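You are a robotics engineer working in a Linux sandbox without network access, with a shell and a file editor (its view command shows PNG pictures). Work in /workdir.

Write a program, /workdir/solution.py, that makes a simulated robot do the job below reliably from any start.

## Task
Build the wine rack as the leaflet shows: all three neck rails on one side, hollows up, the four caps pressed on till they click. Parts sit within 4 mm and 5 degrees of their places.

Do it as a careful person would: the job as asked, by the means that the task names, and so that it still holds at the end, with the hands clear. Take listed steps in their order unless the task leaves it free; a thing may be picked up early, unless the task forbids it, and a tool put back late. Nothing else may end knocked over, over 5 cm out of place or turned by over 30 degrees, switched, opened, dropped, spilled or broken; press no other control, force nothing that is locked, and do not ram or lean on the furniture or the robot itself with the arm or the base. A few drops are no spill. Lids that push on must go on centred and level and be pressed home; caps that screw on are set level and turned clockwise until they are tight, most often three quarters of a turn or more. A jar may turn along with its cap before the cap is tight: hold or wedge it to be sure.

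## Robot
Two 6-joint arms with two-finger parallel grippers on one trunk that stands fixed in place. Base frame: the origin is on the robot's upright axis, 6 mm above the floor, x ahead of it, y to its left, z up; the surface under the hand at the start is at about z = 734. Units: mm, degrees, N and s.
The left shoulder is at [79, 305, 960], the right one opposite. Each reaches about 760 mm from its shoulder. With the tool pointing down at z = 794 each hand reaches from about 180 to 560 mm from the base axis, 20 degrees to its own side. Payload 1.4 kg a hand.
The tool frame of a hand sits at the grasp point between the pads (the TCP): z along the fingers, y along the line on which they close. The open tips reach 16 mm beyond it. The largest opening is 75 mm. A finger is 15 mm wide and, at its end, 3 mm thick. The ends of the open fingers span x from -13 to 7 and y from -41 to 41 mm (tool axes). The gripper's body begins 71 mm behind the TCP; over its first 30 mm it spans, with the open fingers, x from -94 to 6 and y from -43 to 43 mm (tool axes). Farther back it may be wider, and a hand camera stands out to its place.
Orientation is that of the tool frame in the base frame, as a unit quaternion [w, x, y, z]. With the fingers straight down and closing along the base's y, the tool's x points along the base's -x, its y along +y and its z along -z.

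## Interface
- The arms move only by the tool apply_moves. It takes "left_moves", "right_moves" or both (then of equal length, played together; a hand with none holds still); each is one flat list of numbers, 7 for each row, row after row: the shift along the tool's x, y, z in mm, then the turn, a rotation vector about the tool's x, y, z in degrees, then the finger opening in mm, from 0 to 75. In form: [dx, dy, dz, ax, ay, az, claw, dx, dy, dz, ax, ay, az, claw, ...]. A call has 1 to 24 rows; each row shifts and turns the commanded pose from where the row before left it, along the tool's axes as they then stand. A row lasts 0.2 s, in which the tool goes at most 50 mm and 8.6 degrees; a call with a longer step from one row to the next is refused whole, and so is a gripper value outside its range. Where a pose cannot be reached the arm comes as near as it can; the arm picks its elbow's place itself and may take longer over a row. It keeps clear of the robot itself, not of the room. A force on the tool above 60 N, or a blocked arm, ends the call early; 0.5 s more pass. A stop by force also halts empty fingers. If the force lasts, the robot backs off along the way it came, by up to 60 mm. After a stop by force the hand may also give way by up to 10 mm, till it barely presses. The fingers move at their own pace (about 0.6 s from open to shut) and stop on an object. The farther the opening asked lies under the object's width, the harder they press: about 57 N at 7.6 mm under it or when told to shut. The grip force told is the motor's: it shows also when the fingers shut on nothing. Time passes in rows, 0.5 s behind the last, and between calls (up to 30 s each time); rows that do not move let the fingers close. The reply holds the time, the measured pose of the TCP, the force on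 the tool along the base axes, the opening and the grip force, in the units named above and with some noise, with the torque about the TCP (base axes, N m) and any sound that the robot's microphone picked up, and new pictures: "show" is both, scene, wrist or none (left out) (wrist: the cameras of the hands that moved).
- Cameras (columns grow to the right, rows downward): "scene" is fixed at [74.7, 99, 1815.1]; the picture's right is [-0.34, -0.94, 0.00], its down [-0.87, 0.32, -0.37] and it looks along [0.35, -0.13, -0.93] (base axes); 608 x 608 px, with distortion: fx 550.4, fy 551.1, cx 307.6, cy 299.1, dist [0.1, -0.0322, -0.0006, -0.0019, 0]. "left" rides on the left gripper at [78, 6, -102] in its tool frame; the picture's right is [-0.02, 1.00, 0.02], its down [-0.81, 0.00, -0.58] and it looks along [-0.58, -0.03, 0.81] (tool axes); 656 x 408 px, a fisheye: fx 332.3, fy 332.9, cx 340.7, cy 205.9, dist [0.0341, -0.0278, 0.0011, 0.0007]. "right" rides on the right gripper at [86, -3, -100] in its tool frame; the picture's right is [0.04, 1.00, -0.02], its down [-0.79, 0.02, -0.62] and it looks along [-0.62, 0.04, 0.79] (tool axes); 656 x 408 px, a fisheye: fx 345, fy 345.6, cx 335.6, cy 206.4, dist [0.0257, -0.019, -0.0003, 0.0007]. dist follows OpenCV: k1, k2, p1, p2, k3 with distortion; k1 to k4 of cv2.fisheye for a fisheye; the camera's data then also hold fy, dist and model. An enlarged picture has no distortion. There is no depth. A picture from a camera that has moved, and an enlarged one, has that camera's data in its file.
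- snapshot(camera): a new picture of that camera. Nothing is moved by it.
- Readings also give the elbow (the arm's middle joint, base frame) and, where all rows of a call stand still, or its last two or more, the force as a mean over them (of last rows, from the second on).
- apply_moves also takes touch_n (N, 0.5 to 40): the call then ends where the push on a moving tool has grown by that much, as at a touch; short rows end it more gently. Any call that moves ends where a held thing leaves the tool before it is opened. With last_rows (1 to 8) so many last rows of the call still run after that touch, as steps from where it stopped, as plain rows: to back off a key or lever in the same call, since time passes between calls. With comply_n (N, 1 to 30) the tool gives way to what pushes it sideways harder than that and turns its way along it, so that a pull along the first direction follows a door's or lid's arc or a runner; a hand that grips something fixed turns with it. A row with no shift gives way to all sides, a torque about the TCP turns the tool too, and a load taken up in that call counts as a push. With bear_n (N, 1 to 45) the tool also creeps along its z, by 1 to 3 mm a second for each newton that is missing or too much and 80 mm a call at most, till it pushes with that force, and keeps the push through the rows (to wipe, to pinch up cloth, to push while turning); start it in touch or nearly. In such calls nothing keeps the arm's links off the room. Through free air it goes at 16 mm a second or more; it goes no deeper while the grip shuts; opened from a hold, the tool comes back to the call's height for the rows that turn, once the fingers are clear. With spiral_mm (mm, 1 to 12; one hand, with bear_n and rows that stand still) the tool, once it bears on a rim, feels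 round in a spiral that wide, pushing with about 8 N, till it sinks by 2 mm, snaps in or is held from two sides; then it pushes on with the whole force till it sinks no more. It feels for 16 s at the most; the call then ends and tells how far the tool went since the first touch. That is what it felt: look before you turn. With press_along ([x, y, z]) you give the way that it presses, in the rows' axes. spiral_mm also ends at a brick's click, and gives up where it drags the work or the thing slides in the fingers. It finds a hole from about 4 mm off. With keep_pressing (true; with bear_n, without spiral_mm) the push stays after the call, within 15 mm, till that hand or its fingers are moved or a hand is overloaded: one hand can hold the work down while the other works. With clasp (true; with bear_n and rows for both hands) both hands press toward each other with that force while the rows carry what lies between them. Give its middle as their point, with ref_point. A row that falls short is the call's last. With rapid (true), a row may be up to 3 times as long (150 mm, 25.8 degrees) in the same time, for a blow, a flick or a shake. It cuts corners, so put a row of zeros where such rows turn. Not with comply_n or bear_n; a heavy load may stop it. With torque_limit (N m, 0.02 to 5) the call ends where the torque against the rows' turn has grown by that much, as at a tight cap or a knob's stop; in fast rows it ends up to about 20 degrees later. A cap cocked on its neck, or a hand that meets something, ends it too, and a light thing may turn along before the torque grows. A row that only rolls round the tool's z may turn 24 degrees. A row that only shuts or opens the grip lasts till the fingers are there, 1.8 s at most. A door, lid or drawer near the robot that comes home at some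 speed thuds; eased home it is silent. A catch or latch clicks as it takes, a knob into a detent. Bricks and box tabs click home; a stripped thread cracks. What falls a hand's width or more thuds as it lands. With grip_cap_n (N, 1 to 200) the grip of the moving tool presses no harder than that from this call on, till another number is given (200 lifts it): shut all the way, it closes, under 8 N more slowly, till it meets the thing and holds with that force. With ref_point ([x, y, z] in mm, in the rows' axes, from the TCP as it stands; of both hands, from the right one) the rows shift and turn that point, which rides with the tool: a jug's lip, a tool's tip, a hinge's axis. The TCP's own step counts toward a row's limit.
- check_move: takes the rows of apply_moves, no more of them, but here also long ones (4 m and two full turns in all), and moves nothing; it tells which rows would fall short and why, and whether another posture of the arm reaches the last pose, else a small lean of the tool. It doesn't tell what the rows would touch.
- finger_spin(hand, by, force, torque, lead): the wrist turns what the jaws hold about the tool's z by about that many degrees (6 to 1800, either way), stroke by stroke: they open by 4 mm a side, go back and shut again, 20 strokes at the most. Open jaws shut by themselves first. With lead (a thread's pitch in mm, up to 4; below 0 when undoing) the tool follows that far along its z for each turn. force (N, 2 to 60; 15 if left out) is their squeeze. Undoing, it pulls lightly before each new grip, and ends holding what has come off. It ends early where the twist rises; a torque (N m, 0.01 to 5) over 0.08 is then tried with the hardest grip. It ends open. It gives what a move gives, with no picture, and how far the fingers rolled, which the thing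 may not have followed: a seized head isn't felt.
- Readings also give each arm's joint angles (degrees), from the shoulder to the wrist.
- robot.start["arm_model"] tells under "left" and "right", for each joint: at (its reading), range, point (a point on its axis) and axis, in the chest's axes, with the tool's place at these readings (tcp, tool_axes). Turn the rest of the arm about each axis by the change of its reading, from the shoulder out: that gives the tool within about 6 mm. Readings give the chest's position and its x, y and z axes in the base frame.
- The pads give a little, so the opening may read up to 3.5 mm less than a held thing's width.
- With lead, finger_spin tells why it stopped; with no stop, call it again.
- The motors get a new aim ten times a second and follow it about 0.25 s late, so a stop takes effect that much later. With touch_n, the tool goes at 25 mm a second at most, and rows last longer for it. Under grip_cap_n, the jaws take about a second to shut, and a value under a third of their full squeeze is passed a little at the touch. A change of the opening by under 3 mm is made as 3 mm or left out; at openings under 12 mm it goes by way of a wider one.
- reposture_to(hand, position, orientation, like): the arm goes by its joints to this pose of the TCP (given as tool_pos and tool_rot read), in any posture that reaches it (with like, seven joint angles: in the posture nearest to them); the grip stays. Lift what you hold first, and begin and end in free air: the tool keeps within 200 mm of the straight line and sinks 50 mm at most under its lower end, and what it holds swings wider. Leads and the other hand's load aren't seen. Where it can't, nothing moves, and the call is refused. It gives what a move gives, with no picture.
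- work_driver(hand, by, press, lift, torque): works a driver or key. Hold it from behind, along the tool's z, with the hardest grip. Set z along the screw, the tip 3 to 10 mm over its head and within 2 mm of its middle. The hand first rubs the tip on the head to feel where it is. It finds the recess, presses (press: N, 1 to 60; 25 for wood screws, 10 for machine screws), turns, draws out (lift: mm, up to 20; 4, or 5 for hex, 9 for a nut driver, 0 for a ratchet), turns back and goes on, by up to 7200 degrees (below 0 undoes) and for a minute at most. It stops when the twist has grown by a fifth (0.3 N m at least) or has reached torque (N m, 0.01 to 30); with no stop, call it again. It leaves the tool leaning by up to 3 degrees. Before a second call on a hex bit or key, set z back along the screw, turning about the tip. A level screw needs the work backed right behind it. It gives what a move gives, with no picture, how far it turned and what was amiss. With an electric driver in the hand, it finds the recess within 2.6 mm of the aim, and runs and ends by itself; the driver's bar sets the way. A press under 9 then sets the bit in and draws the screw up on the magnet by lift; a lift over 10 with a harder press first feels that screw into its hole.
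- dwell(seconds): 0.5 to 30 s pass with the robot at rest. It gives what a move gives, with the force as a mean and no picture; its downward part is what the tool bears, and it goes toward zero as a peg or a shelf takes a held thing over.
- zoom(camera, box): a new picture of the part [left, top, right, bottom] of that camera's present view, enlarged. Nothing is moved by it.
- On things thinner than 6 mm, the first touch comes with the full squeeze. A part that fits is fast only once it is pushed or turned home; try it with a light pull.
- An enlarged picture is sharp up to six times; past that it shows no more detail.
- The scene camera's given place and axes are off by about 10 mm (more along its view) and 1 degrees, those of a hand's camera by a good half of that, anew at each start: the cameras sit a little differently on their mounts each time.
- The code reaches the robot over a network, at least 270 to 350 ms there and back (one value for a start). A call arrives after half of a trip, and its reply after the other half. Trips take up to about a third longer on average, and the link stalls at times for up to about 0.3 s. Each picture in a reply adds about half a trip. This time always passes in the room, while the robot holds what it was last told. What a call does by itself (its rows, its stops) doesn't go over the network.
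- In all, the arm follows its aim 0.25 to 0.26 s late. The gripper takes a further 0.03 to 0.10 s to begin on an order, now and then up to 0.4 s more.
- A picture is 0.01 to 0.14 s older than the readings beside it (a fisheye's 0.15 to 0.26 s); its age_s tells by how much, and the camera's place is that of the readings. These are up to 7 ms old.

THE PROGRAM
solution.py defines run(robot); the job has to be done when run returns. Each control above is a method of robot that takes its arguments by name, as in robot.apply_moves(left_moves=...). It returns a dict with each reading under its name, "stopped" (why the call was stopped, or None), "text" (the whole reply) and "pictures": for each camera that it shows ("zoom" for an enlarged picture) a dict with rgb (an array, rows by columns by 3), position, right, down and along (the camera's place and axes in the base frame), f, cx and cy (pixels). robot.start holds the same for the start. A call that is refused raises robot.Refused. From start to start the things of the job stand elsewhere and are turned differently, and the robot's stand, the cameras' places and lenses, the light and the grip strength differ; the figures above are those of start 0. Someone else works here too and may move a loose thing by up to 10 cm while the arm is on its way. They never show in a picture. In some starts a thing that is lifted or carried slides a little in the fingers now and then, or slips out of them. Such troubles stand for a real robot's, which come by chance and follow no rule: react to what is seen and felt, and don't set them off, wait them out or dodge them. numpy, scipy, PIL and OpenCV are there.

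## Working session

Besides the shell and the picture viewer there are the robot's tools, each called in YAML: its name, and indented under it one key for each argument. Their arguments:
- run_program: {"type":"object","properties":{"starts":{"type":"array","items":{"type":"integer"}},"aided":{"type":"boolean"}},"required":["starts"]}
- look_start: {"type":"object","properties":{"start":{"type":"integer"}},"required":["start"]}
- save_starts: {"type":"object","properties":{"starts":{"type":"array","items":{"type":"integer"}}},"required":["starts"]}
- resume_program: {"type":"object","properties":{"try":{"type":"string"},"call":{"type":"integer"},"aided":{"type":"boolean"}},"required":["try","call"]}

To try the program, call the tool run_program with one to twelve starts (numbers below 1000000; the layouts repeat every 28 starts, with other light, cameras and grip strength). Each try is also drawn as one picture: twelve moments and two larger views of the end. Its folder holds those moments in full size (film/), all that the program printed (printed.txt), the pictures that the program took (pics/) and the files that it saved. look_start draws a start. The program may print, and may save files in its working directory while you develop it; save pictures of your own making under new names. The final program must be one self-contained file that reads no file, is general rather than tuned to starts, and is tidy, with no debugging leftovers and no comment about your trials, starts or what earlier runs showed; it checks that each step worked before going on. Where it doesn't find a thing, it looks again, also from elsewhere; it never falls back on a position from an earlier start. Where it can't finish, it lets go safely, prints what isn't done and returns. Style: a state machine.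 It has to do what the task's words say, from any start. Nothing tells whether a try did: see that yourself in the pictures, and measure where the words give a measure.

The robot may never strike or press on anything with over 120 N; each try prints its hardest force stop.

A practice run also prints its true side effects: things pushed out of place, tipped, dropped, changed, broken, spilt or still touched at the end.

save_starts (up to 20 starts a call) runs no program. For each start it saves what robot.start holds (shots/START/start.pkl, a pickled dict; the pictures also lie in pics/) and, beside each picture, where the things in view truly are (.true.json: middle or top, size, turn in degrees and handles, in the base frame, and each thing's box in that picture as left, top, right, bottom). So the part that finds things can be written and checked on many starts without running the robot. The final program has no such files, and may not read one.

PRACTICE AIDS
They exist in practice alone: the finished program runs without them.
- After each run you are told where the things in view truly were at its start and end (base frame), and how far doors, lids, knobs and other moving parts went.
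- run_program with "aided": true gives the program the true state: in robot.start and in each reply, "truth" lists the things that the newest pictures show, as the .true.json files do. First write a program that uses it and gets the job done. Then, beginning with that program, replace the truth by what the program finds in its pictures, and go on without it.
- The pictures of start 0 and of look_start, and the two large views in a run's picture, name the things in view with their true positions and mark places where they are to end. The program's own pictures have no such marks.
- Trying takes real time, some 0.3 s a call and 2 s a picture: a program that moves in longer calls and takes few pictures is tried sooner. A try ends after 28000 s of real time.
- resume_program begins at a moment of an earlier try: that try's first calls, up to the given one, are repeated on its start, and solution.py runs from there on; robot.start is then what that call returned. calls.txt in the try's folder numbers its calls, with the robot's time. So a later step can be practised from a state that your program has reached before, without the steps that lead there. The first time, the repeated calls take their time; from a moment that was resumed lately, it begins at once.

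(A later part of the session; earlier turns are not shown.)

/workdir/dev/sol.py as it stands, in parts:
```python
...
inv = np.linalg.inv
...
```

```bash
cd /workdir; python -c "
from PIL import Image
ims=[Image.open('runs/050_start337/film/'+n).convert('RGB') for n in ('00_0s.png','02_86s.png','03_177s.png','11_1844s.png')]
w,h=ims[0].size; print(w,h)
o=Image.new('RGB',(2*w,2*h))
for i,m in enumerate(ims): o.paste(m,((i%2)*w,(i//2)*h))
o.save('v/a.png')"; cat runs/050_start337/printed.txt | head -30; grep -n -i "errand\|grip" runs/051_start337/printed.txt | cut -c1-220 | head -20
```

```text
640 400
Trouble: stopped in row 8 (left hand): the held thing left the tool; the commanded pose is now the measured one.
Trouble: the neck rail cannot be fetched.
Trouble: the bottle rail cannot be fetched.
Trouble: the neck rail cannot be fetched.
Trouble: the bottle rail cannot be fetched.
Trouble: the bottle rail cannot be fetched.
Trouble: the neck rail cannot be fetched.
Trouble: the bottle rail cannot be fetched.
Trouble: the neck rail cannot be fetched.
Not fitted: 1 x neck rail, 1 x bottle rail, 2 x side tie, 4 x cap.
50:  45 r4 gap40.9 F[0.7 -2.0 1.1] grip[467.6 -39.7 -319.0 7.9 4.6 133.1] 
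51:  46 r15 gap40.9 F[-3.1 1.9 -2.7] grip[405.0 -183.3 -307.2 16.8 -0.8 92.2] 
52:  47 r14 gap40.9 F[-2.2 0.2 0.1] grip[221.3 -253.5 -274.6 18.5 -10.3 54.2] 
53:  48 r14 gap40.9 F[-5.3 -3.3 -2.9] grip[46.1 -167.7 -174.1 9.3 -10.2 23.4] 
54:  49 r14 gap40.9 F[-2.7 -3.7 0.2] grip[-0.0 -2.2 -50.4 -0.1 0.1 0.3] 
55:  50 r2 gap40.9 F[-2.1 -2.7 0.2] grip[-0.0 -2.2 -50.4 -0.1 0.1 0.3] 
58:  51 r4 gap40.9 F[-0.1 -1.0 1.3] grip[-0.8 0.2 -36.8 -0.3 0.1 -0.0] 
59:  52 r2 gap40.9 F[-0.1 -0.7 1.3] grip[-0.8 0.0 -36.8 -0.2 0.1 -0.0] 
61:  53 r6 gap40.9 F[-2.1 -4.0 1.0] grip[-0.4 1.3 -3.6 0.3 -0.1 -0.0] 
62:  54 r3 gap40.9 F[-1.7 -2.5 -0.1] grip[-1.5 -0.4 -4.9 0.3 -0.2 -0.0] 
63:  55 r3 gap40.9 F[-0.3 0.1 1.4] grip[0.1 -0.3 -0.7 -0.2 0.0 0.1] 
64:  56 r4 gap23.5 F[-0.4 0.4 1.6] grip[0.1 -0.2 -0.7 0.0 -0.0 0.2] 
82:  68 r5 gap41.4 F[1.9 -1.2 -2.4] grip[1.5 -0.7 -21.1 -0.2 0.8 0.2] 
83:  69 r2 gap41.4 F[2.0 -1.1 -1.5] grip[1.5 -0.7 -21.1 -0.2 0.8 0.2] 
87:  70 r14 gap41.4 F[5.4 -0.9 0.1] grip[192.6 -356.6 -178.3 25.0 -17.5 65.5] 
88:  71 r13 gap41.4 F[-0.6 -0.4 1.6] grip[14.6 -198.1 -117.8 10.8 -12.7 32.4] 
89:  72 r13 gap41.4 F[-0.3 -0.5 0.3] grip[0.3 -1.0 -49.8 -0.1 0.1 0.2] 
90:  73 r2 gap41.4 F[0.5 0.7 -0.3] grip[0.3 -1.0 -49.8 -0.1 0.1 0.2] 
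93:  74 r4 gap41.4 F[-0.9 -3.4 0.8] grip[-0.5 0.3 -36.9 -0.1 0.1 -0.2] 
94:  75 r2 gap41.4 F[-1.1 -2.7 0.8] grip[-0.5 0.2 -36.9 -0.1 0.1 -0.2] 
```

View /workdir/v/a.png

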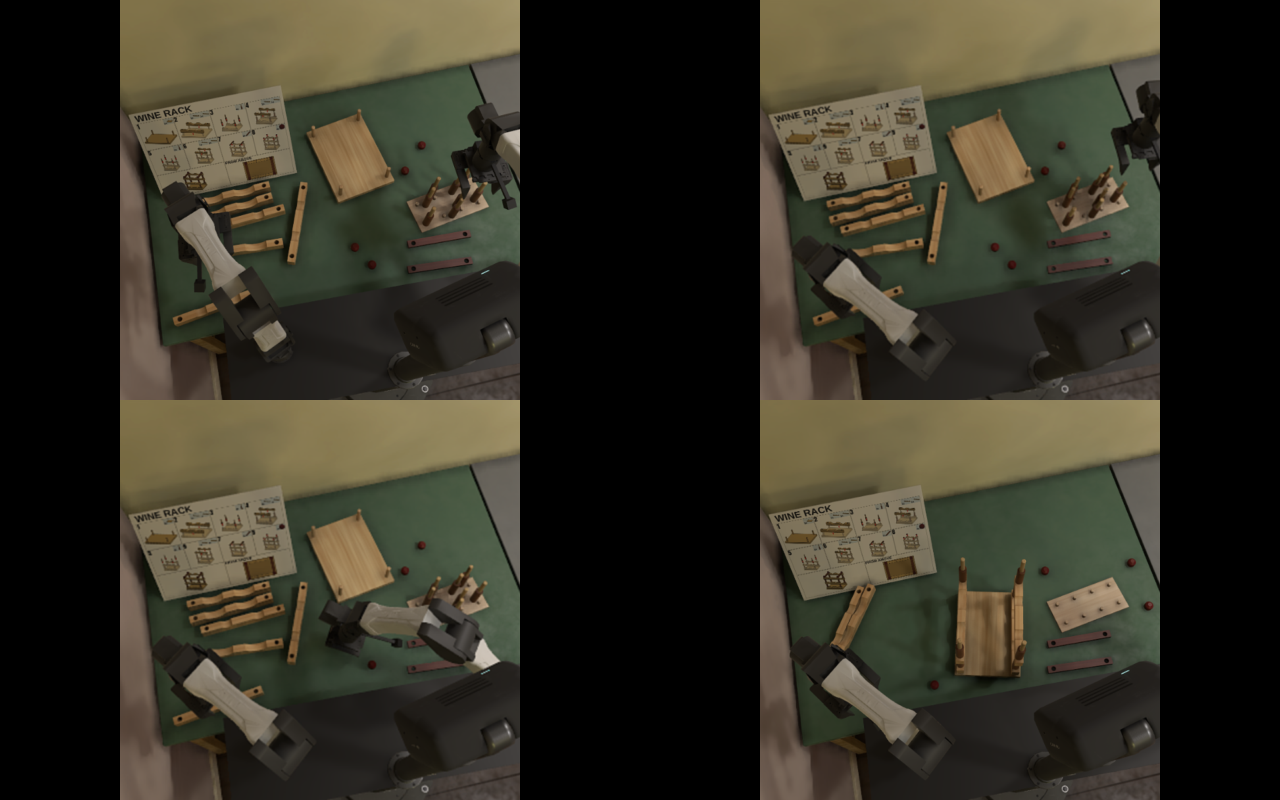

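```bash
cd /workdir; grep -v '^$' runs/052_start337/printed.txt | cut -c1-260 | head -40; cat runs/052_start337/solution.py | head -40; cat src/20_shapes.py | sed -n 95,220p
```

```text
[[477.3, 419.5, 853.9], [0.083, -0.5, 0.861, -0.047], [6.3, 2.5, 0.1], 20.4, 58.9]
def run(robot):
    s = robot.start
    print([s['left_' + k] for k in ('tool_pos', 'tool_rot', 'force', 'finger_gap', 'grip_force')])
    robot.snapshot(camera='left')
    robot.snapshot(camera='scene')

    def hides(self, points, rays, reach):
        return self.solid.hides(carry(inv(self.pose), points), rays @ self.pose[:3, :3], reach)

    def distance(self, points):
        return self.solid.distance(carry(inv(self.pose), points))


class Shape:
    """A part at its nominal size; the origin is the middle of its underside."""

    def __init__(self, size, solids, holes=()):
        self.size, self.solids = np.array(size, float), solids
        rims = [round_edge(np.array([x, 0, size[2] - 1.2]), 6.25, (-1, 2.5), (-1, 2.5)) for x in holes]
        self.edges = np.concatenate([solid.edges for solid in solids] + rims)

    @cached_property
    def box(self):
        return np.transpose(grid((-.5, .5), (-.5, .5), (0, 1))) * self.size


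class Fallen(Shape):
    """The shape of a kind after a quarter turn: a bar rolls about its x, a round part falls along it."""

    def __init__(self, before):
        shape, self.before, self.rolls = SHAPES[before], before, before not in ROUND
        rotation = turn('z', 0 if self.rolls else 90) @ turn('x', 90)
        box = carry(rotation, shape.box)
        self.size, self.pose = np.ptp(box, axis=0), shift(*-box.mean(0)[:2], -box[:, 2].min()) @ rotation
        self.solids = [Moved(solid, self.pose) for solid in shape.solids]
        self.edges = shape.edges @ rotation[:3, :3].T
        self.edges[:, 0] += self.pose[:3, 3]

    @property
    def righted(self):
        """Where it is let go to stand as before. Near the table the hand can only take it past its tipping point."""
        _, width, height = SHAPES[self.before].size
        slant = turn('x', .65 * (self.before not in UPRIGHTS) * np.degrees(np.arctan2(width, height)))
        return shift(y=-width / 2) @ slant @ shift(y=width / 2) @ inv(self.pose)


PEG_X, PEG_Y, PEG_RADIUS, PEG_LENGTH = 112., 80., 6., 58.
BOARD, RAIL, SLEEVE, TIE, CAP = 18., 34., 70., 12., 22.
CORNERS = [(i * PEG_X, j * PEG_Y) for i in (-1, 1) for j in (-1, 1)]


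def peg(foot, x=0, y=0):
    top = foot + PEG_LENGTH
    return Rod([(PEG_RADIUS, foot), (PEG_RADIUS, top - 1.8), (PEG_RADIUS - 1.8, top)], x, y)


def rail(radius, depth):
    """A rail with two round hollows of this radius and depth."""
    x = radius * np.sin(np.linspace(-1, 1, 11) * np.arccos(1 - depth / radius))
    z = RAIL - depth + radius - np.sqrt(radius ** 2 - x ** 2)
    bar = Bar(np.r_[-130, x - 50, x + 50, 130], np.r_[RAIL, z, z, RAIL], 22)
    return Shape((260, 22, RAIL), [bar], (-PEG_X, PEG_X))


RAILS, UPRIGHTS = ('neck rail', 'bottle rail'), ('lower upright', 'upper upright')
BARS, ROUND = (*RAILS, 'side tie'), (*UPRIGHTS, 'cap')
KIT = {'base': 1, **dict.fromkeys(RAILS, 3), **dict.fromkeys(UPRIGHTS, 4), 'side tie': 2, 'cap': 4}
SHAPES = {
    'base': Shape((270, 194, BOARD + PEG_LENGTH), [Bar((-134.5, 134.5), (17.5, 17.5), 193)]
                  + [peg(BOARD, x, y) for x, y in CORNERS]),
    'neck rail': rail(17, 10),
    'bottle rail': rail(40, 16),
    **dict.fromkeys(UPRIGHTS, Shape((22, 22, SLEEVE + PEG_LENGTH),
                                    [Rod([(10.9, 0), (10.9, SLEEVE - 1), (9.9, SLEEVE)]), peg(SLEEVE)])),
    'side tie': Shape((194, 22, TIE), [Bar((-97, 97), (TIE, TIE), 22)], (-PEG_Y, PEG_Y)),
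    'cap': Shape((26, 26, CAP), [Rod([(10.6, 0), (12.75, 4), (12.75, 15), (6, CAP)], crease=.001)]),
}
SHAPES.update({'fallen ' + kind: Fallen(kind) for kind in BARS + ROUND})
SHAPES.update({'upturned ' + kind: Fallen('fallen ' + kind) for kind in RAILS})
FALLEN = [kind for kind in SHAPES if kind not in KIT]


def proper(kind):
    """The kind that a part is when it stands as it should."""
    return proper(SHAPES[kind].before) if kind in FALLEN else kind


@dataclass(eq=False)
class Seat:
    """A place in the rack: its pose in the base's frame, and how far the pegs stand above that."""
    kind: str
    anchor: np.ndarray
    depth: float
    part: object = None


def leaflet():
    """The steps of the leaflet in their order, each a list of seats."""
    steps, stub = [], PEG_LENGTH - RAIL
    for tier, z in enumerate(BOARD + (RAIL + SLEEVE) * np.arange(3)):
        if tier:
            steps.append([Seat(UPRIGHTS[tier - 1], shift(x, y, z - SLEEVE), stub) for x, y in CORNERS])
        steps.append([Seat(kind, shift(0, y, z), PEG_LENGTH) for kind, y in zip(RAILS, (-PEG_Y, PEG_Y))])
    steps.append([Seat('side tie', shift(x, 0, z + RAIL) @ turn('z', 90), stub) for x in (-PEG_X, PEG_X)])
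    return steps + [[Seat('cap', shift(x, y, z + RAIL + TIE), stub - TIE) for x, y in CORNERS]]


# The shelf and the pedestals that the arms stand on.
SHELF, SHELF_PLACE = Bar((-140, 156), (60, 60), 920), np.array([0, 0, 812.])
PEDESTALS = [Rod([(60, 872), (60, 1020)], *foot[:2]) for foot in FOOT.values()]

# Balls that fill the upper arm, the forearm and the wrist: x, y, z and radius in the frame of each link.
ARM_BALLS = {1: [(0, 0, z, 42) for z in (0, 53, 106, 159, 212)],
             2: [(0, 0, 0, 50), (-25, 0, 55, 48), (-18, 0, 110, 40), (-10, 0, 160, 38), (0, 0, 210, 40)],
             3: [(0, 0, 0, 46), (0, 0, 40, 38), (-62, 0, 50, 38), (-62, 0, 78, 38)]}

# Cross-sections of a finger in the tool frame: z, front x, rear x, thickness.
FINGER = np.array([[16, 6, -5, 3], [-13.8, 6, -32, 8], [-36, 6, -60, 17], [-50, 6, -97, 23], [-90, 6, -97, 26]])


def finger_corners(sign, gap):
    """For each cross-section: inner front, inner rear, outer rear and outer front corner."""
    return np.array([[(x, sign * (gap / 2 + y), z) for x, y in ((front, 0), (rear, 0), (rear, thick), (front, thick))]
                     for z, front, rear, thick in FINGER])


def finger_edges(gap):
    """The edges that bound the fingers as their own camera sees them."""
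    lines = np.array([[(5.6, 2.39, 16), (5.72, 7.67, -13.8)], [(5.72, 7.67, -13.8), (5.9, 19.35, -42)],
                      [(-2.9, -.71, 16), (-55.2, 2.47, -42)]]) + gap / 2 * Y
    return np.concatenate([straight_edge(a, b, X, -X, 3)[1:-1] for a, b in np.r_[lines, lines * (1, -1, 1)]])
```

```bash
cd /workdir; grep -n "left the tool" -B14 runs/050_start337/calls.txt | cut -c1-200 | head -40; ls runs/052_start337 runs/052_start337/pics; grep -n "set_down\|grasp\|choose\|^ERR\|errand" runs/051_start337/printed.txt | cut -c1-200 | head -30; cat dev/debug_tail.py | head -120
```

```text
runs/052_start337:
calls.txt
film
film.png
pics
printed.txt
solution.py

runs/052_start337/pics:
188_left.json
188_left.png
189_scene.json
189_scene.png
# ================= DEBUG TAIL (not part of the final program)
import pickle as _pk, zlib as _zl, time as _tm, traceback as _tb, os as _os
RESUME = None
STOP = None
np.set_printoptions(suppress=True, precision=1, linewidth=200, floatmode='fixed')
_D = dict(n=0, job=None, rec=[], t0=_tm.time(), save=True)
_real_run = run
def _f(v): return '[' + ' '.join(f'{x:.1f}' for x in v) + ']'
class _Rec:
    def __init__(s, robot): s.robot, s.start, s.Refused = robot, robot.start, robot.Refused
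    def __getattr__(s, name):
        def call(**kw):
            try: r = getattr(s.robot, name)(**kw)
            finally: _D['n'] += 1
            _D['rec'].append((_D['n'], name, kw, {**r, 'pictures': {k: {a: b for a, b in p.items() if a != 'rgb'} for k, p in r.get('pictures', {}).items()}}))
            odd = [l for l in r['text'].split('\n') if not l.startswith(('clock', 'left_', 'right_', 'chest', 'left joints', 'right joints', 'picture', 'head pan')) and 'pics/' not in l]
            j = _D['job']; msg = ''
            for side in SIDES:
                if side + '_moves' in kw:
                    w = j.world; old = w.readings[side]; w.readings[side] = read_pose(r, side)
                    msg += f" {side[0]}{len(kw[side + '_moves']) // 7} gap{r[side + '_finger_gap']} F{_f(r.get(side + '_mean force', r[side + '_force']))}"
                    try:
                        e = j.errand
                        if e and e.side == side and e.part in w.parts:
                            if e.part.holder == side: msg += ' goal' + _f(untwist(inv(j.goal()) @ w.pose(e.part)))
                            elif e.part.holder == 'table': msg += ' grip' + _f(untwist(inv(w.pose(e.part) @ e.grip) @ w.hand(side)))
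                    except Exception as ex: msg += repr(ex)
                    w.readings[side] = old
            print(f"  {_D['n']}{msg}", *odd, r['stopped'] or '')
            return r
        return call
_observe = World.observe
def _obs(w, view, *a, **k):
    j = _D['job']; hand = lambda: w.hand_frame(view.side, view.reading)[0]
    watch = [p for p in ([j.base] + ([j.errand.part] if j.errand else [])) if p in w.parts] if j and j.planner else []
    before = [inv(hand()) @ w.pose(p) for p in watch]
    A = _observe(w, view, *a, **k)
    if watch: print('    see', *(f"{p.kind}({A[p][0]:.0f},{A[p][1]:.2f}){_f(untwist(inv(b) @ inv(hand()) @ w.pose(p)))}" for p, b in zip(watch, before)),
                    'low:', *(f'{p.kind[0]}{w.parts.index(p)}({l:.0f},{s:.2f})' for p, (l, s) in A.items() if l > 60 and s < .5), f's{w.scale:.4f}', *(f'D{w.parts.index(p)}={p.doubt:.1f}' for p in w.parts if p.doubt > .3))
    return A
World.observe = _obs
def _dump(job, name):
    robot, reply = job.arms.robot, job.arms.reply
    job.arms.robot, job.arms.reply = None, {**reply, 'pictures': {}}
    room = job.planner.room
    if not _os.path.exists('room.pkl'): open('room.pkl', 'wb').write(_zl.compress(_pk.dumps(room.__dict__)))
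    job.planner.room = None
    class P(_pk.Pickler):
        def persistent_id(s, o): return o.__name__ if isinstance(o, type) and globals().get(o.__name__) is o and o.__module__ == Job.__module__ else None
    with open(f"ck{_D['n']:04d}_{name}.pkl", 'wb') as f: P(f).dump(job.__dict__)
    job.arms.robot, job.arms.reply, job.planner.room = robot, reply, room
def _load(path):
    class U(_pk.Unpickler):
        def persistent_load(s, name): return globals()[name]
    job = Job.__new__(Job); job.__dict__ = U(open(path, 'rb')).load()
    job.planner.room = Room.__new__(Room); job.planner.room.__dict__ = _pk.loads(_zl.decompress(open(_os.path.dirname(path) + '/room.pkl', 'rb').read()))
    return job
class _Stop(BaseException): pass
def _state(name):
    f = getattr(Job, name)
    def g(job, *a):
        _D['job'] = job; e = job.errand; done = sum(bool(s.part) for s in job.seats)
        info = f"{e.side} {e.part.kind} cost {e.cost:.0f} tilt {np.degrees(np.arcsin(-e.grip[2, 0])):.0f} lean {np.degrees(np.arcsin(e.grip[2, 1])):.0f} at {_f(e.grip[:3, 3])} from {_f(job.world.pose(e.part)[:3, 3])} to {'seat' if e.spot is None else 'spot'} {_f(job.goal()[:3, 3])}" if e and name == 'reach' else ''
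        print(f"{name.upper()} #{_D['n']} done {done} t{_tm.time() - _D['t0']:.0f} {info}", *a, flush=True)
        if _D['save'] and job.planner and name in ('choose', 'grasp', 'insert', 'press', 'search', 'recover', 'set_down', 'inspect', 'finish'): _dump(job, name)
        if STOP and STOP(job, name, done): raise _Stop
        try: return f(job, *a)
        except Exception as t:
            print("TROUBLE", t if isinstance(t, Trouble) else "EXC " + repr(t), [x.name for x in _tb.extract_tb(t.__traceback__)][1:]); raise
    setattr(Job, name, g)
_names = list(Job.__dict__)
for _n in _names[_names.index('survey'):]:
    if not _n.startswith('_'): _state(_n)
def run(robot):
    robot = _Rec(robot)
    try:
        if RESUME:
            job = _D['job'] = _load(RESUME); fresh = Job(robot)
            for a, b in ((job, fresh), (job.arms, fresh.arms), (job.world, fresh.world)): a.__dict__ = {**b.__dict__, **a.__dict__}
            if not isinstance(job.last_seen, list): job.last_seen = [] if job.last_seen is None else [job.last_seen]
            job.arms.robot = robot; _D['n'] = int(RESUME.split('/ck')[1][:4])
            job.run(getattr(job, RESUME.split('/ck')[1][5:-4]))
        else: _real_run(robot)
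    except _Stop: print('STOPPED')
    except Exception: print('CRASH', _tb.format_exc())
    if _D['save']:
        _pk.dump(({**robot.start, 'pictures': {}}, _D['rec']), open('rec.pkl', 'wb'))
        print(f"END t{_tm.time() - _D['t0']:.0f} cpu{_tm.process_time():.0f}" + '\n' * 3000)
```

```bash
cd /workdir; grep -n "^REACH" runs/051_start337/printed.txt | cut -c1-200; sed -n 178,192p runs/050_start337/calls.txt | cut -c1-160; for d in runs/0[3-5]*; do n=${d##*start}; if [ $((n % 28)) -eq 1 ]; then echo $d; grep "^REACH" $d/printed.txt | head -8 | cut -c1-190; fi; done 2>/dev/null | head -70
```

```text
49:REACH #44 done 0 t154 right cap cost 1 tilt 10 lean 0 at [-1.8 -3.1 19.3] from [317.2 46.3 745.7] to spot [391.7 -450.2 745.7]
86:REACH #69 done 0 t245 right cap cost 1 tilt 10 lean 0 at [-0.6 -3.5 19.3] from [256.0 8.7 746.1] to spot [529.9 -441.4 746.1]
168:REACH #133 done 0 t414 right cap cost 7 tilt 20 lean 0 at [-4.7 1.7 19.6] from [609.9 -232.0 746.6] to spot [355.5 -75.7 746.6]
208:REACH #161 done 0 t490 left neck rail cost 4 tilt 0 lean 0 at [-4.2 0.0 22.5] from [217.3 455.6 746.5] to seat [342.9 -2.3 764.0]
178 506.7 s apply_moves
179 511.6 s apply_moves
180 515.2 s apply_moves
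181 516.5 s apply_moves
182 519.9 s apply_moves
183 521.3 s apply_moves
184 526.5 s apply_moves
185 530.4 s apply_moves
186 531.8 s apply_moves
187 535.7 s apply_moves
188 539.1 s apply_moves
189 542.4 s apply_moves
190 543.8 s apply_moves
191 563.9 s apply_moves
192 567.8 s apply_moves
runs/032_start197
REACH #37 done 0 t280 right cap cost 1 tilt 10 lean 0 at [-1.8 -3.1 19.3] from [317.0 46.1 746.7] to spot [471.3 -437.3 746.7]
REACH #61 done 0 t362 right cap cost 1 tilt 5 lean 0 at [-1.4 -2.4 19.0] from [255.9 8.6 746.9] to spot [400.7 -432.0 746.9]
REACH #121 done 0 t506 left bottle rail cost 19 tilt 5 lean -16 at [88.1 0.7 22.0] from [544.5 389.5 747.0] to spot [303.4 406.0 747.0]
REACH #149 done 0 t584 left neck rail cost 3 tilt 5 lean 0 at [4.4 -0.0 22.1] from [421.5 198.5 747.1] to seat [344.8 -74.4 764.6]
REACH #176 done 1 t655 left bottle rail cost 4 tilt 0 lean 0 at [-4.2 0.0 22.5] from [499.8 387.0 747.1] to seat [374.8 78.2 764.6]
REACH #206 done 2 t742 right lower upright cost 2 tilt 25 lean 0 at [-5.1 0.0 90.5] from [401.1 -338.2 755.2] to seat [482.2 57.0 797.8]
REACH #239 done 3 t836 right lower upright cost 1 tilt 10 lean 0 at [-3.6 -3.0 91.7] from [352.9 -178.2 755.1] to seat [268.1 99.7 797.5]
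REACH #265 done 4 t905 right lower upright cost 1 tilt 10 lean 0 at [-4.6 0.0 91.7] from [391.4 -280.9 754.9] to seat [237.8 -52.8 797.5]
runs/040_start225
REACH #38 done 0 t380 right cap cost 1 tilt 10 lean 0 at [-1.8 -3.1 19.3] from [317.3 46.1 745.5] to spot [345.3 -444.5 745.5]
REACH #51 done 0 t463 right cap cost 1 tilt 10 lean 0 at [-1.8 -3.1 19.3] from [256.1 8.3 746.0] to spot [475.7 -430.6 746.0]
REACH #74 done 0 t535 right cap cost 1 tilt 10 lean 0 at [-1.8 -3.1 19.3] from [357.0 100.8 746.1] to spot [564.9 -403.3 746.1]
REACH #133 done 0 t656 left neck rail cost 4 tilt 0 lean 0 at [-4.2 0.0 22.5] from [217.0 455.1 746.5] to seat [320.5 -28.2 764.0]
REACH #163 done 1 t709 left bottle rail cost 18 tilt 0 lean -16 at [88.3 0.8 22.4] from [544.8 389.3 746.4] to spot [240.9 389.1 746.4]
REACH #188 done 1 t770 left bottle rail cost 4 tilt 0 lean 0 at [-4.2 0.0 22.5] from [500.0 386.6 746.5] to seat [410.6 97.9 764.0]
REACH #215 done 2 t835 right lower upright cost 2 tilt 25 lean 0 at [-3.9 3.3 90.5] from [392.3 -281.1 754.6] to seat [499.2 34.8 797.1]
REACH #244 done 3 t916 right lower upright cost 2 tilt 25 lean 0 at [-4.8 -1.7 90.5] from [353.5 -178.7 754.6] to seat [321.9 162.7 797.0]
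runs/044_start253
REACH #38 done 0 t359 right cap cost 1 tilt 10 lean 0 at [-1.8 -3.1 19.3] from [317.4 46.1 745.3] to spot [563.8 -405.0 745.3]
REACH #61 done 0 t444 right cap cost 1 tilt 10 lean 0 at [-1.8 -3.1 19.3] from [256.2 8.7 745.5] to spot [336.5 -427.1 745.5]
REACH #125 done 0 t604 left bottle rail cost 18 tilt 0 lean -16 at [88.4 0.8 22.4] from [545.6 389.3 746.1] to spot [297.4 426.1 746.1]
REACH #150 done 0 t702 right cap cost 6 tilt 20 lean 0 at [-4.7 1.7 19.6] from [610.4 -232.7 746.0] to spot [382.6 153.3 746.0]
REACH #175 done 0 t776 left neck rail cost 4 tilt 0 lean 0 at [-4.2 0.0 22.5] from [217.7 455.6 746.0] to seat [342.7 -60.7 763.5]
REACH #209 done 1 t882 left bottle rail cost 4 tilt 0 lean 0 at [-4.2 0.0 22.5] from [500.7 386.9 746.0] to seat [385.4 88.9 763.5]
REACH #236 done 2 t963 right lower upright cost 2 tilt 30 lean 0 at [-4.8 1.8 90.1] from [363.5 -260.4 754.3] to seat [490.8 59.5 796.7]
REACH #265 done 3 t1046 right lower upright cost 1 tilt 10 lean 0 at [-4.4 1.6 91.9] from [391.6 -281.3 754.4] to seat [238.5 -30.9 796.6]
runs/047_start281
REACH #44 done 0 t450 right cap cost 1 tilt 10 lean 0 at [-1.8 -3.1 19.3] from [317.5 46.4 745.9] to spot [453.6 -429.2 745.9]
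REACH #69 done 0 t543 right cap cost 1 tilt 10 lean 0 at [-1.8 -3.1 19.3] from [256.2 8.9 746.5] to spot [331.8 -447.2 746.5]
REACH #132 done 0 t734 left bottle rail cost 18 tilt 5 lean 16 at [96.9 0.7 22.0] from [545.4 389.3 746.9] to spot [576.9 98.8 746.9]
REACH #194 done 0 t995 left neck rail cost 3 tilt 0 lean 0 at [4.2 -0.0 22.5] from [417.2 146.7 746.6] to seat [338.6 -57.6 764.1]
REACH #204 done 0 t1043 left neck rail cost 3 tilt 0 lean 0 at [4.2 -0.0 22.5] from [481.5 125.5 746.6] to seat [338.6 -57.2 764.2]
REACH #235 done 1 t1130 left bottle rail cost 4 tilt 0 lean 0 at [-4.2 0.0 22.5] from [500.7 386.9 746.7] to seat [390.8 89.2 764.2]
REACH #267 done 2 t1237 right lower upright cost 1 tilt 10 lean 0 at [-4.6 0.0 91.8] from [400.8 -338.5 755.2] to seat [440.5 -94.9 797.3]
REACH #300 done 3 t1338 right lower upright cost 2 tilt 30 lean 0 at [-3.9 3.3 90.1] from [391.5 -281.0 755.0] to seat [492.4 52.7 797.3]
runs/048_start309
REACH #44 done 0 t449 right cap cost 1 tilt 10 lean 0 at [-2.7 -2.3 19.3] from [317.3 45.9 746.2] to spot [424.3 -434.5 746.2]
REACH #68 done 0 t558 right cap cost 1 tilt 10 lean 0 at [-2.7 -2.3 19.3] from [256.2 8.6 746.5] to spot [354.6 -450.1 746.5]
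REACH #128 done 0 t755 left bottle rail cost 19 tilt 0 lean -16 at [88.3 0.8 22.4] from [545.2 389.4 746.8] to spot [285.5 462.4 746.8]
REACH #159 done 0 t874 left neck rail cost 4 tilt 0 lean 0 at [-4.2 0.0 22.5] from [217.3 455.1 746.8] to seat [328.2 -38.3 764.3]
REACH #190 done 1 t983 left bottle rail cost 4 tilt 0 lean 0 at [-4.2 0.0 22.5] from [500.2 386.8 746.8] to seat [405.6 96.5 764.3]
REACH #219 done 2 t1074 right lower upright cost 2 tilt 20 lean 0 at [-4.7 -1.7 90.9] from [353.4 -178.5 755.1] to seat [311.6 151.0 797.5]
REACH #250 done 3 t1153 right lower upright cost 4 tilt 30 lean 0 at [-4.8 1.8 90.0] from [391.9 -281.2 755.0] to seat [500.7 43.3 797.5]
REACH #282 done 4 t1251 right lower upright cost 2 tilt 10 lean 0 at [-4.4 -1.6 91.7] from [363.7 -260.6 755.0] to seat [233.9 15.5 797.5]
runs/050_start337
runs/051_start337
REACH #44 done 0 t154 right cap cost 1 tilt 10 lean 0 at [-1.8 -3.1 19.3] from [317.2 46.3 745.7] to spot [391.7 -450.2 745.7]
REACH #69 done 0 t245 right cap cost 1 tilt 10 lean 0 at [-0.6 -3.5 19.3] from [256.0 8.7 746.1] to spot [529.9 -441.4 746.1]
REACH #133 done 0 t414 right cap cost 7 tilt 20 lean 0 at [-4.7 1.7 19.6] from [609.9 -232.0 746.6] to spot [355.5 -75.7 746.6]
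REACH #161 done 0 t490 left neck rail cost 4 tilt 0 lean 0 at [-4.2 0.0 22.5] from [217.3 455.6 746.5] to seat [342.9 -2.3 764.0]
runs/052_start337
```

```bash
cd /workdir; cat > solution.py <<'EOF'
import numpy as np
from scipy.spatial.transform import Rotation
def show(r):
    print(r['left_tool_pos'], r['left_finger_gap'], r['left_grip_force'])
    for t in r.get('truth', []):
        if 'rail' in str(t.get('name', t)): print('   ', {k: v for k, v in t.items() if 'box' not in k and k != 'size'})
def run(robot):
    r = robot.start
    show(r)
    w, x, y, z = r['left_tool_rot']
    up = Rotation.from_quat([x, y, z, w]).inv().apply([0, 0, 6])
    r = robot.apply_moves(left_moves=[*up, 0, 0, 0, 0] * 6 + [0] * 21, show='both')
    show(r)
    r = robot.apply_moves(left_moves=[0] * 35, show='both')
    show(r)
EOF
```

```text
(no output)
```

resume_program:
  try: "050_start337"
  call: 186
  aided: true

```text
start 337: the program ran to its end; ended at 538 s after 2 calls; force stops 0; side effects: none; picture: runs/053_start337/film.png
truly, at the start (base frame, mm): wine rack base middle [611.0, 2.0, 783.0], turned -168.0 degrees; neck rail middle [216.0, 456.0, 763.0], turned -80.0 degrees; bottle rail middle [544.0, 390.0, 763.0], turned -85.0 degrees; rack upright middle [353.0, -178.0, 816.0], turned 172.0 degrees; rack upright middle [363.0, -260.0, 816.0], turned -17.0 degrees; rack upright middle [391.0, -280.0, 816.0], turned -90.0 degrees; rack upright middle [401.0, -338.0, 816.0], turned 118.0 degrees; neck rail middle [421.0, 199.0, 763.0], turned -18.0 degrees; bottle rail middle [369.0, 379.0, 763.0], turned -91.0 degrees; rack upright middle [410.0, -192.0, 816.0], turned -103.0 degrees; rack upright middle [438.0, -214.0, 816.0], turned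 86.0 degrees; rack upright middle [437.0, -280.0, 816.0], turned 152.0 degrees; rack upright middle [457.0, -314.0, 816.0], turned -26.0 degrees; neck rail middle [458.0, 357.0, 763.0], turned 96.0 degrees; bottle rail middle [499.0, 387.0, 763.0], turned -82.0 degrees; side tie middle [220.0, -184.0, 752.0], turned 88.0 degrees
truly, at the end (base frame, mm): wine rack base middle [363.0, 57.0, 783.0], turned 168.0 degrees; neck rail middle [162.0, 489.0, 763.0], turned -112.0 degrees; bottle rail middle [297.0, 408.0, 757.0], turned 85.0 degrees; rack upright middle [353.0, -178.0, 816.0], turned 172.0 degrees; rack upright middle [363.0, -260.0, 816.0], turned -17.0 degrees; rack upright middle [391.0, -280.0, 816.0], turned -90.0 degrees; rack upright middle [401.0, -338.0, 816.0], turned 118.0 degrees; neck rail middle [421.0, 199.0, 763.0], turned -18.0 degrees; bottle rail middle [323.0, 554.0, 763.0], turned -171.0 degrees; rack upright middle [410.0, -192.0, 816.0], turned -103.0 degrees; rack upright middle [438.0, -214.0, 816.0], turned 86.0 degrees; rack upright middle [437.0, -280.0, 816.0], turned 152.0 degrees; rack upright middle [457.0, -314.0, 816.0], turned -26.0 degrees; neck rail middle [464.0, 472.0, 763.0], turned -30.0 degrees; bottle rail middle [466.0, 443.0, 763.0], turned 149.0 degrees; side tie middle [220.0, -184.0, 752.0], turned 88.0 degrees
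[233.3, 466.7, 898.9] 75.0 0.1
    {'name': 'neck rail', 'centre': [162.0, 489.0, 763.0], 'yaw': -112.0, 'tilt': 0, 'foot_top_z': [746.0, 779.0]}
    {'name': 'bottle rail', 'centre': [297.0, 408.0, 757.0], 'yaw': 85.0, 'tilt': 90, 'foot_top_z': [746.0, 767.0]}
    {'name': 'neck rail', 'centre': [421.0, 199.0, 763.0], 'yaw': -18.0, 'tilt': 0, 'foot_top_z': [746.0, 779.0]}
    {'name': 'bottle rail', 'centre': [323.0, 554.0, 763.0], 'yaw': -171.0, 'tilt': 0, 'foot_top_z': [746.0, 779.0]}
    {'name': 'neck rail', 'centre': [464.0, 472.0, 763.0], 'yaw': -30.0, 'tilt': 0, 'foot_top_z': [746.0, 779.0]}
    {'name': 'bottle rail', 'centre': [466.0, 443.0, 763.0], 'yaw': 149.0, 'tilt': 0, 'foot_top_z': [746.0, 779.0]}
[233.7, 467.1, 934.8] 0.0 45.1
    {'name': 'neck rail', 'centre': [162.0, 489.0, 763.0], 'yaw': -112.0, 'tilt': 0, 'foot_top_z': [746.0, 779.0]}
    {'name': 'bottle rail', 'centre': [297.0, 408.0, 757.0], 'yaw': 85.0, 'tilt': 90, 'foot_top_z': [746.0, 767.0]}
    {'name': 'neck rail', 'centre': [421.0, 199.0, 763.0], 'yaw': -18.0, 'tilt': 0, 'foot_top_z': [746.0, 779.0]}
    {'name': 'bottle rail', 'centre': [323.0, 554.0, 763.0], 'yaw': -171.0, 'tilt': 0, 'foot_top_z': [746.0, 779.0]}
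    {'name': 'neck rail', 'centre': [464.0, 472.0, 763.0], 'yaw': -30.0, 'tilt': 0, 'foot_top_z': [746.0, 779.0]}
    {'name': 'bottle rail', 'centre': [466.0, 443.0, 763.0], 'yaw': 149.0, 'tilt': 0, 'foot_top_z': [746.0, 779.0]}
[233.7, 467.1, 934.8] 0.0 45.3
    {'name': 'neck rail', 'centre': [162.0, 489.0, 763.0], 'yaw': -112.0, 'tilt': 0, 'foot_top_z': [746.0, 779.0]}
    {'name': 'bottle rail', 'centre': [297.0, 408.0, 757.0], 'yaw': 85.0, 'tilt': 90, 'foot_top_z': [746.0, 767.0]}
    {'name': 'neck rail', 'centre': [421.0, 199.0, 763.0], 'yaw': -18.0, 'tilt': 0, 'foot_top_z': [746.0, 779.0]}
    {'name': 'bottle rail', 'centre': [323.0, 554.0, 763.0], 'yaw': -171.0, 'tilt': 0, 'foot_top_z': [746.0, 779.0]}
    {'name': 'neck rail', 'centre': [464.0, 472.0, 763.0], 'yaw': -30.0, 'tilt': 0, 'foot_top_z': [746.0, 779.0]}
    {'name': 'bottle rail', 'centre': [466.0, 443.0, 763.0], 'yaw': 149.0, 'tilt': 0, 'foot_top_z': [746.0, 779.0]}
```

```bash
cd /workdir; cp dev/final_050.py solution.py
```

```text
(no output)
```

```bash
cd /workdir; tail -5 runs/052_start337/calls.txt; grep -v "s apply_moves$" runs/050_start337/calls.txt | head; sed -n 128,150p runs/050_start337/calls.txt | tr '\n' ';'; ls runs/050_start337/pics | sed -n 17,60p | grep png | tr '\n' ' '
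```

```text
148 423.2 s apply_moves
149 424.5 s apply_moves
150 429.8 s apply_moves
151 430.3 s snapshot
152 430.9 s snapshot
128 367.8 s apply_moves;129 369.1 s apply_moves;130 373.7 s apply_moves;131 377.2 s apply_moves;132 380.7 s apply_moves;133 384.2 s apply_moves;134 389.5 s apply_moves;135 394.1 s apply_moves;136 398.1 s apply_moves;137 402.0 s apply_moves;138 405.7 s apply_moves;139 407.0 s apply_moves;140 409.2 s apply_moves;141 410.5 s apply_moves;142 412.5 s apply_moves;143 414.2 s apply_moves;144 416.0 s apply_moves;145 417.9 s apply_moves;146 419.5 s apply_moves;147 421.5 s apply_moves;148 423.2 s apply_moves;149 424.5 s apply_moves;150 429.8 s apply_moves;022_left.png 025_left.png 029_left.png 036_right.png 039_right.png 042_right.png 046_right.png 049_right.png 052_right.png 055_right.png 059_right.png 071_right.png 073_right.png 080_right.png 085_right.png 093_right.png 099_right.png 103_right.png 108_right.png 114_right.png 122_right.png 132_left.png 
```

```bash
cd /workdir; sed -e "s/if 'rail' in str(t.get('name', t))/if t['name'] == 'bottle rail' and t['centre'][0] > 520/" runs/053_start337/solution.py > solution.py; cat solution.py | head -8
```

```text
import numpy as np
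from scipy.spatial.transform import Rotation
def show(r):
    print(r['left_tool_pos'], r['left_finger_gap'], r['left_grip_force'])
    for t in r.get('truth', []):
        if t['name'] == 'bottle rail' and t['centre'][0] > 520: print('   ', {k: v for k, v in t.items() if 'box' not in k and k != 'size'})
def run(robot):
    r = robot.start
```

resume_program:
  try: "050_start337"
  call: 149
  aided: true

```text
start 337: the program ran to its end; ended at 430 s after 2 calls; force stops 0; side effects: rack body is still touched; picture: runs/054_start337/film.png
truly, at the start (base frame, mm): wine rack base middle [611.0, 2.0, 783.0], turned -168.0 degrees; neck rail middle [216.0, 456.0, 763.0], turned -80.0 degrees; bottle rail middle [544.0, 390.0, 763.0], turned -85.0 degrees; rack upright middle [353.0, -178.0, 816.0], turned 172.0 degrees; rack upright middle [363.0, -260.0, 816.0], turned -17.0 degrees; rack upright middle [391.0, -280.0, 816.0], turned -90.0 degrees; rack upright middle [401.0, -338.0, 816.0], turned 118.0 degrees; neck rail middle [421.0, 199.0, 763.0], turned -18.0 degrees; bottle rail middle [369.0, 379.0, 763.0], turned -91.0 degrees; rack upright middle [410.0, -192.0, 816.0], turned -103.0 degrees; rack upright middle [438.0, -214.0, 816.0], turned 86.0 degrees; rack upright middle [437.0, -280.0, 816.0], turned 152.0 degrees; rack upright middle [457.0, -314.0, 816.0], turned -26.0 degrees; neck rail middle [458.0, 357.0, 763.0], turned 96.0 degrees; bottle rail middle [499.0, 387.0, 763.0], turned -82.0 degrees; side tie middle [220.0, -184.0, 752.0], turned 88.0 degrees
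truly, at the end (base frame, mm): wine rack base middle [363.0, 57.0, 783.0], turned 168.0 degrees; neck rail middle [216.0, 456.0, 763.0], turned -80.0 degrees; bottle rail middle [550.0, 392.0, 781.0], turned -84.0 degrees; rack upright middle [353.0, -178.0, 816.0], turned 172.0 degrees; rack upright middle [363.0, -260.0, 816.0], turned -17.0 degrees; rack upright middle [391.0, -280.0, 816.0], turned -90.0 degrees; rack upright middle [401.0, -338.0, 816.0], turned 118.0 degrees; neck rail middle [421.0, 199.0, 763.0], turned -18.0 degrees; bottle rail middle [369.0, 379.0, 763.0], turned -91.0 degrees; rack upright middle [410.0, -192.0, 816.0], turned -103.0 degrees; rack upright middle [438.0, -214.0, 816.0], turned 86.0 degrees; rack upright middle [437.0, -280.0, 816.0], turned 152.0 degrees; rack upright middle [457.0, -314.0, 816.0], turned -26.0 degrees; neck rail middle [458.0, 357.0, 763.0], turned 96.0 degrees; bottle rail middle [499.0, 387.0, 763.0], turned -82.0 degrees; side tie middle [220.0, -184.0, 752.0], turned 88.0 degrees
[537.0, 476.6, 775.4] 21.0 58.8
    {'name': 'bottle rail', 'centre': [543.0, 390.0, 771.0], 'yaw': -85.0, 'tilt': 14, 'foot_top_z': [753.0, 790.0]}
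[537.4, 476.9, 811.5] 21.0 59.0
    {'name': 'bottle rail', 'centre': [550.0, 392.0, 781.0], 'yaw': -84.0, 'tilt': 19, 'foot_top_z': [747.0, 816.0]}
[537.4, 476.9, 811.5] 21.0 58.9
    {'name': 'bottle rail', 'centre': [550.0, 392.0, 781.0], 'yaw': -84.0, 'tilt': 19, 'foot_top_z': [747.0, 816.0]}
```

```bash
cd /workdir; cp dev/final_050.py solution.py
```

```text
(no output)
```

```bash
cd /workdir/dev; sed -n 1,60p rt.py; grep -n "class Bar" -A22 ../src/20_shapes.py; cat t84.py | head -70
```

```text
# tools for runs made with the debug tail
from tools import *
import glob,soldbg,sol
from PIL import Image
np.set_printoptions(suppress=True,precision=2,linewidth=200,floatmode='maxprec')
def rec(run):
    st,R=pickle.load(open(f'/workdir/runs/{run}/rec.pkl','rb'));return {r[0]:r for r in R}
def ck(run,n):
    f=[f for f in sorted(glob.glob(f'/workdir/runs/{run}/ck*.pkl')) if int(f.split('/ck')[1][:4])<=n][-1]
    class U(pickle.Unpickler):
        def persistent_load(s,name): return getattr(sol,name)
    job=Job.__new__(Job);job.__dict__=U(open(f,'rb')).load()
    job.planner.room=Room.__new__(Room);job.planner.room.__dict__=pickle.loads(soldbg._zl.decompress(open(f'/workdir/runs/{run}/room.pkl','rb').read()))
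    job.planner.__dict__.setdefault('booked',{});job.planner.__dict__.setdefault('planned_cost',1e3)
    return job
def getview(run,R,n,off=0):
    r=R[n][3];side=list(r['pictures'])[0]
    fs=sorted(glob.glob(f'/workdir/runs/{run}/pics/*.png'),key=lambda f:int(f.split('/')[-1].split('_')[0]));ks=[k for k in R if R[k][3]['pictures']]
    f=fs[ks.index(n)-len(ks)];assert side in f
    return View(side,{**r['pictures'][side],'rgb':np.array(Image.open(f).convert('RGB'))},r)
def show(run,ns,z=1.2,cols=2,off=0):
    R=rec(run);ims=[]
    for n in ns:
        n,c=n if isinstance(n,tuple) else (n,n)
        w=ck(run,c).world;v=getview(run,R,n,off);w.readings[v.side]=v.reading;w.prepare(v);ims.append(draw(w,v,z))
    mont(ims,'/workdir/v/a.png',cols,1,ns)
def raw(f):
    class U(pickle.Unpickler):
        def persistent_load(s,name): return getattr(sol,name)
    return U(open(f,'rb')).load()
def cks(run,state): return [(int(f.split('/ck')[1][:4]),f) for f in sorted(glob.glob(f'/workdir/runs/{run}/ck*_{state}.pkl'))]
def runs(p): return [r.split('/')[-1] for r in sorted(glob.glob(f'/workdir/runs/{p}*'))]
def drawf(w,v,z=1.5,box=None):
    o=w.outline(v);off,tr=v.edges_across(o.uv,o.direction,3);f=((np.abs(off)<1.3)&(tr>.2)).any(1)
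    im=drawo(v.rgb,o.uv[f],o.direction[f],z)
    for u in o.uv[~f]: cv2.circle(im,tuple(((u+.5)*z).astype(int)),2,(255,0,0),-1)
    return im if box is None else np.ascontiguousarray(im[int(box[1]*z):int(box[3]*z),int(box[0]*z):int(box[2]*z)])
def refit(run,n,c=None):
    R=rec(run);j=ck(run,c or n-1);w=j.world;v=getview(run,R,n);w.moved(v.side,v.reading);w.prepare(v);w.loosen(j.base,ON_TABLE);w.observe(v);return w,v,j
def resurvey(run):
    st,R=pickle.load(open(f'/workdir/runs/{run}/rec.pkl','rb'));R={r[0]:r for r in R}
    w=World({s:read_pose(st,s) for s in SIDES});V=[getview(run,R,n) for n in R if n<=37 and R[n][3]['pictures']]
    calibrate_cameras(w,V);base=find_base(w,V)
    if not base: return None,None,R
    room=find_parts(w,V)
    for v in V: w.observe(v)
    for s in SIDES: w.moved(s,read_pose(R[37][3],s))
    return w,room,R
def gauge(w,run):
    T,s=truth(int(run.split('start')[1]))
    P=np.array([places_of(w,k).mean(0) for k in (RAILS,('base',),UPRIGHTS)]);Q=np.array([np.mean([t[:2,3] for k,t in T if k in ks],0) for ks in (RAILS,('base',),UPRIGHTS)])
    p,q=(P-P.mean(0))@[1,1j],(Q-Q.mean(0))@[1,1j];a=np.degrees(np.angle((q*p.conj()).sum()))
    return np.r_[Q.mean(0)-P.mean(0),T[0][1][2,3]+.8-w.table,a]
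23:class Bar:
24-    """A flat-bottomed solid along x whose top follows the heights zs."""
25-
26-    def __init__(self, xs, zs, width):
27-        self.xs, self.zs = np.array(xs, float), np.array(zs, float)
28-        self.low = np.array([xs[0], -width / 2, 0])
29-        self.high = np.array([xs[-1], width / 2, max(zs)])
30-        corners = np.c_[np.r_[xs[0], xs, xs[-1]], np.zeros(len(xs) + 2), np.r_[0, zs, 0]]
31-        sides = np.roll(corners, -1, 0) - corners
32-        normals, half = np.cross(sides, Y), width / 2 * Y
33-        self.edges = []
34-        for i, (corner, side, normal) in enumerate(zip(corners, sides, normals)):
35-            for out in (half, -half):
36-                self.edges += straight_edge(corner + out, corner + side + out,
37-                                            unit(normal) * width, unit(out) * min(zs))
38-            if unit(normal) @ unit(normals[i - 1]) < .85:
39-                self.edges += straight_edge(corner - half, corner + half, unit(normal) * min(zs),
40-                                            unit(normals[i - 1]) * min(zs), 4 + width / 100)
41-
42-    def hides(self, points, rays, reach):
43-        a, b = (self.low - points) / rays, (self.high - points) / rays
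44-        enter = np.maximum(np.minimum(a, b).max(1), 1)
45-        leave = np.minimum(np.maximum(a, b).min(1), reach)
# planner Monte-Carlo with one slip-out and one push: t84.py seed layouts...
from t82 import *
import traceback
L={}
for r in sorted(glob.glob('/workdir/runs/0[2345]*_start*')):
    k,n=r.split('/')[-1].split('_start')
    if (int(k) in(28,32,33,37) or int(k)>=40) and glob.glob(r+'/ck003[5-9]_choose.pkl') and (k,n) not in(('040','226'),('032','197'),('032','202'),('032','198')): L.setdefault(int(n)%28,[]).append(r.split('/')[-1])
def tiltof(g): return round(np.degrees(np.arcsin(np.clip(-g[2,0],-1,1)))),round(np.degrees(np.arcsin(g[2,1]))),round(g[0,3])
def sim(lay,seed,at=None):
    rng=np.random.default_rng([lay,seed]);run=L[lay][-1-seed%len(L[lay])];j=ck(*(at or (run,39)));w=j.world;P=j.planner;log=[];t=time.time();j.last_seen=[];w.random=np.random.default_rng(seed)
    S=dict(rails=0,n=0,slip=rng.integers(1,8),push=rng.integers(1,22))
    cs=P.clear_spot
    def clear_spot(*a):
        e=cs(*a);log.append('CLEAR' if e else 'nc');return e
    P.clear_spot=clear_spot
    def sethand(h,T): w.readings[h]=links_at(h,w.joints(h,T))[6]
    def free(p,T,m):
        pts=carry(T,part_balls(p.kind,w.scale)[:,:3])
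        return min(w.distance(pts,w.resting(but=[p])).min(),*(on_map(v,pts).min() for v in(P.room.holder,P.room.tall,P.room.rim)))>SHAPES[p.kind].size[1]/2*w.scale+m
    def reach():
        e=j.errand;p=e.part;k=p.kind;T=w.pose(p)@e.grip;o=opening_for(k,w.scale);lift=P.seat_lift(e.seat) if e.spot is None else 11;T0=w.pose(p);S['n']+=1
        if S['n']>70: raise RuntimeError('loop')
        O=OTHER[e.side]
        if miss(w.readings[O],PARKED[O])>20: P.way(O,w.hand_frame(O,PARKED[O])[0],o);w.readings[O]=PARKED[O]
        P.way(e.side,backed_off(T,50,k in BY_PEG),o*(e.stroke is None));sethand(e.side,backed_off(T,50,k in BY_PEG))
        if S['n']>=S['push'] and k not in UPRIGHTS:
            for _ in range(50):
                a=rng.uniform(0,6.3);N=shift(*rng.uniform(20,100)*np.array([np.cos(a),np.sin(a)]))@T0
                if free(p,N,5) and N[0,3]>min(190,T0[0,3]) and min(norm(N[:2,3]-f[:2]) for f in FOOT.values())<650:
                    S['push']=99;log.append(f'PUSH({k},{N[:2,3].round()})');w.lay(p,N,0);j.planned=False;j.troubles+=1;return j.choose
        log.append(f"{'' if e.spot is None else '~'}{k[0]}{e.side[0].upper()}{e.cost:.0f}" if e.cost>16 or e.spot is not None else '.')
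        if e.stroke is not None: log[-1]='RAKE'+k[0];w.lay(p,e.spot,0)
        else:
            g=squared(k,e.grip);sethand(e.side,shift(z=40 if k in UPRIGHTS else 11)@T);w.attach(p,e.side,inv(g));S['rails']+=k in RAILS
            if S['rails']==S['slip'] and k in RAILS:
                sethand(e.side,shift(z=60)@T if np.isfinite(w.joints(e.side,shift(z=60)@T)).all() and lean_of(e.grip)<20 else backed_off(T,50,False));w.lay(p,T0,0)
                for _ in range(50):
                    p.kind=rng.choice(['','fallen ','fallen ','upturned '],p=[.3,.3,.3,.1])+k;p.kind=str(p.kind);N=shift(*rng.normal(0,15,2))@T0@turn('z',rng.normal(0,5)+180*rng.integers(2))
                    if free(p,N,1): w.lay(p,N,0);break
                else: p.kind=k
                log.append(f'SLIP({p.kind},{w.pose(p)[:2,3].round()})');j.planned=False;j.troubles+=2;p.troubles=p.detours=0;return j.choose
            try: P.way(e.side,shift(z=lift)@j.goal()@g,o-15,p)
            except Trouble: w.lay(p,T0,0);log.append('CARRY');raise
            G=j.goal()
            if e.spot is None: w.attach(p,j.base,e.seat.anchor@e.turn);e.seat.part=p
            elif e.turn[2,2]<.99: w.lay(p,flat(G@scaled(SHAPES[k].pose,w.scale),w.table),0);p.kind=SHAPES[k].before
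            else:
                w.lay(p,flat(G,w.table),0)
                if P.slide and p in P.slide.blockers: P.slide.blockers.remove(p)
            sethand(e.side,backed_off(G@g,25,e.spot is None or k in BY_PEG))
        p.detours+=e.spot is not None;j.troubles=0 if e.spot is None else j.troubles+(p.detours>3);return j.choose
    def slide(): w.lay(j.base,P.slide.sweep[-1],0);P.slide=None;log.append('|');return j.choose
    def check():
        for p in w.parts: p.doubt=0
        j.troubles+=.5;return j.choose
    j.reach,j.slide_base,j.check,j.finish=reach,slide,check,None;st=j.choose
    try:
        while st:
            try: st=st()
            except Trouble as x:
                log.append('!'+str(x)[-14:].replace(' ','_'));j.troubles+=1;st=j.choose
                if j.errand: j.errand.part.troubles+=1
                else: j.planned=False
    except Exception as x: log.append('EXC '+repr(x)+str([f.name for f in traceback.extract_tb(x.__traceback__)][-3:]))
    ok=not P.open_seats()
    del P.clear_spot
    if not ok: pickle.dump(P,open(f'/tmp/fail{lay}_{seed}.pkl','wb'))
    log=[l for i,l in enumerate(log) if l=='.' or l!=log[i-1]]
    print('ok  ' if ok else 'FAIL',lay,seed,f'{time.time()-t:.0f}s',' '.join(log).replace(' .','.')[:260],flush=True)
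if __name__=='__main__':
```

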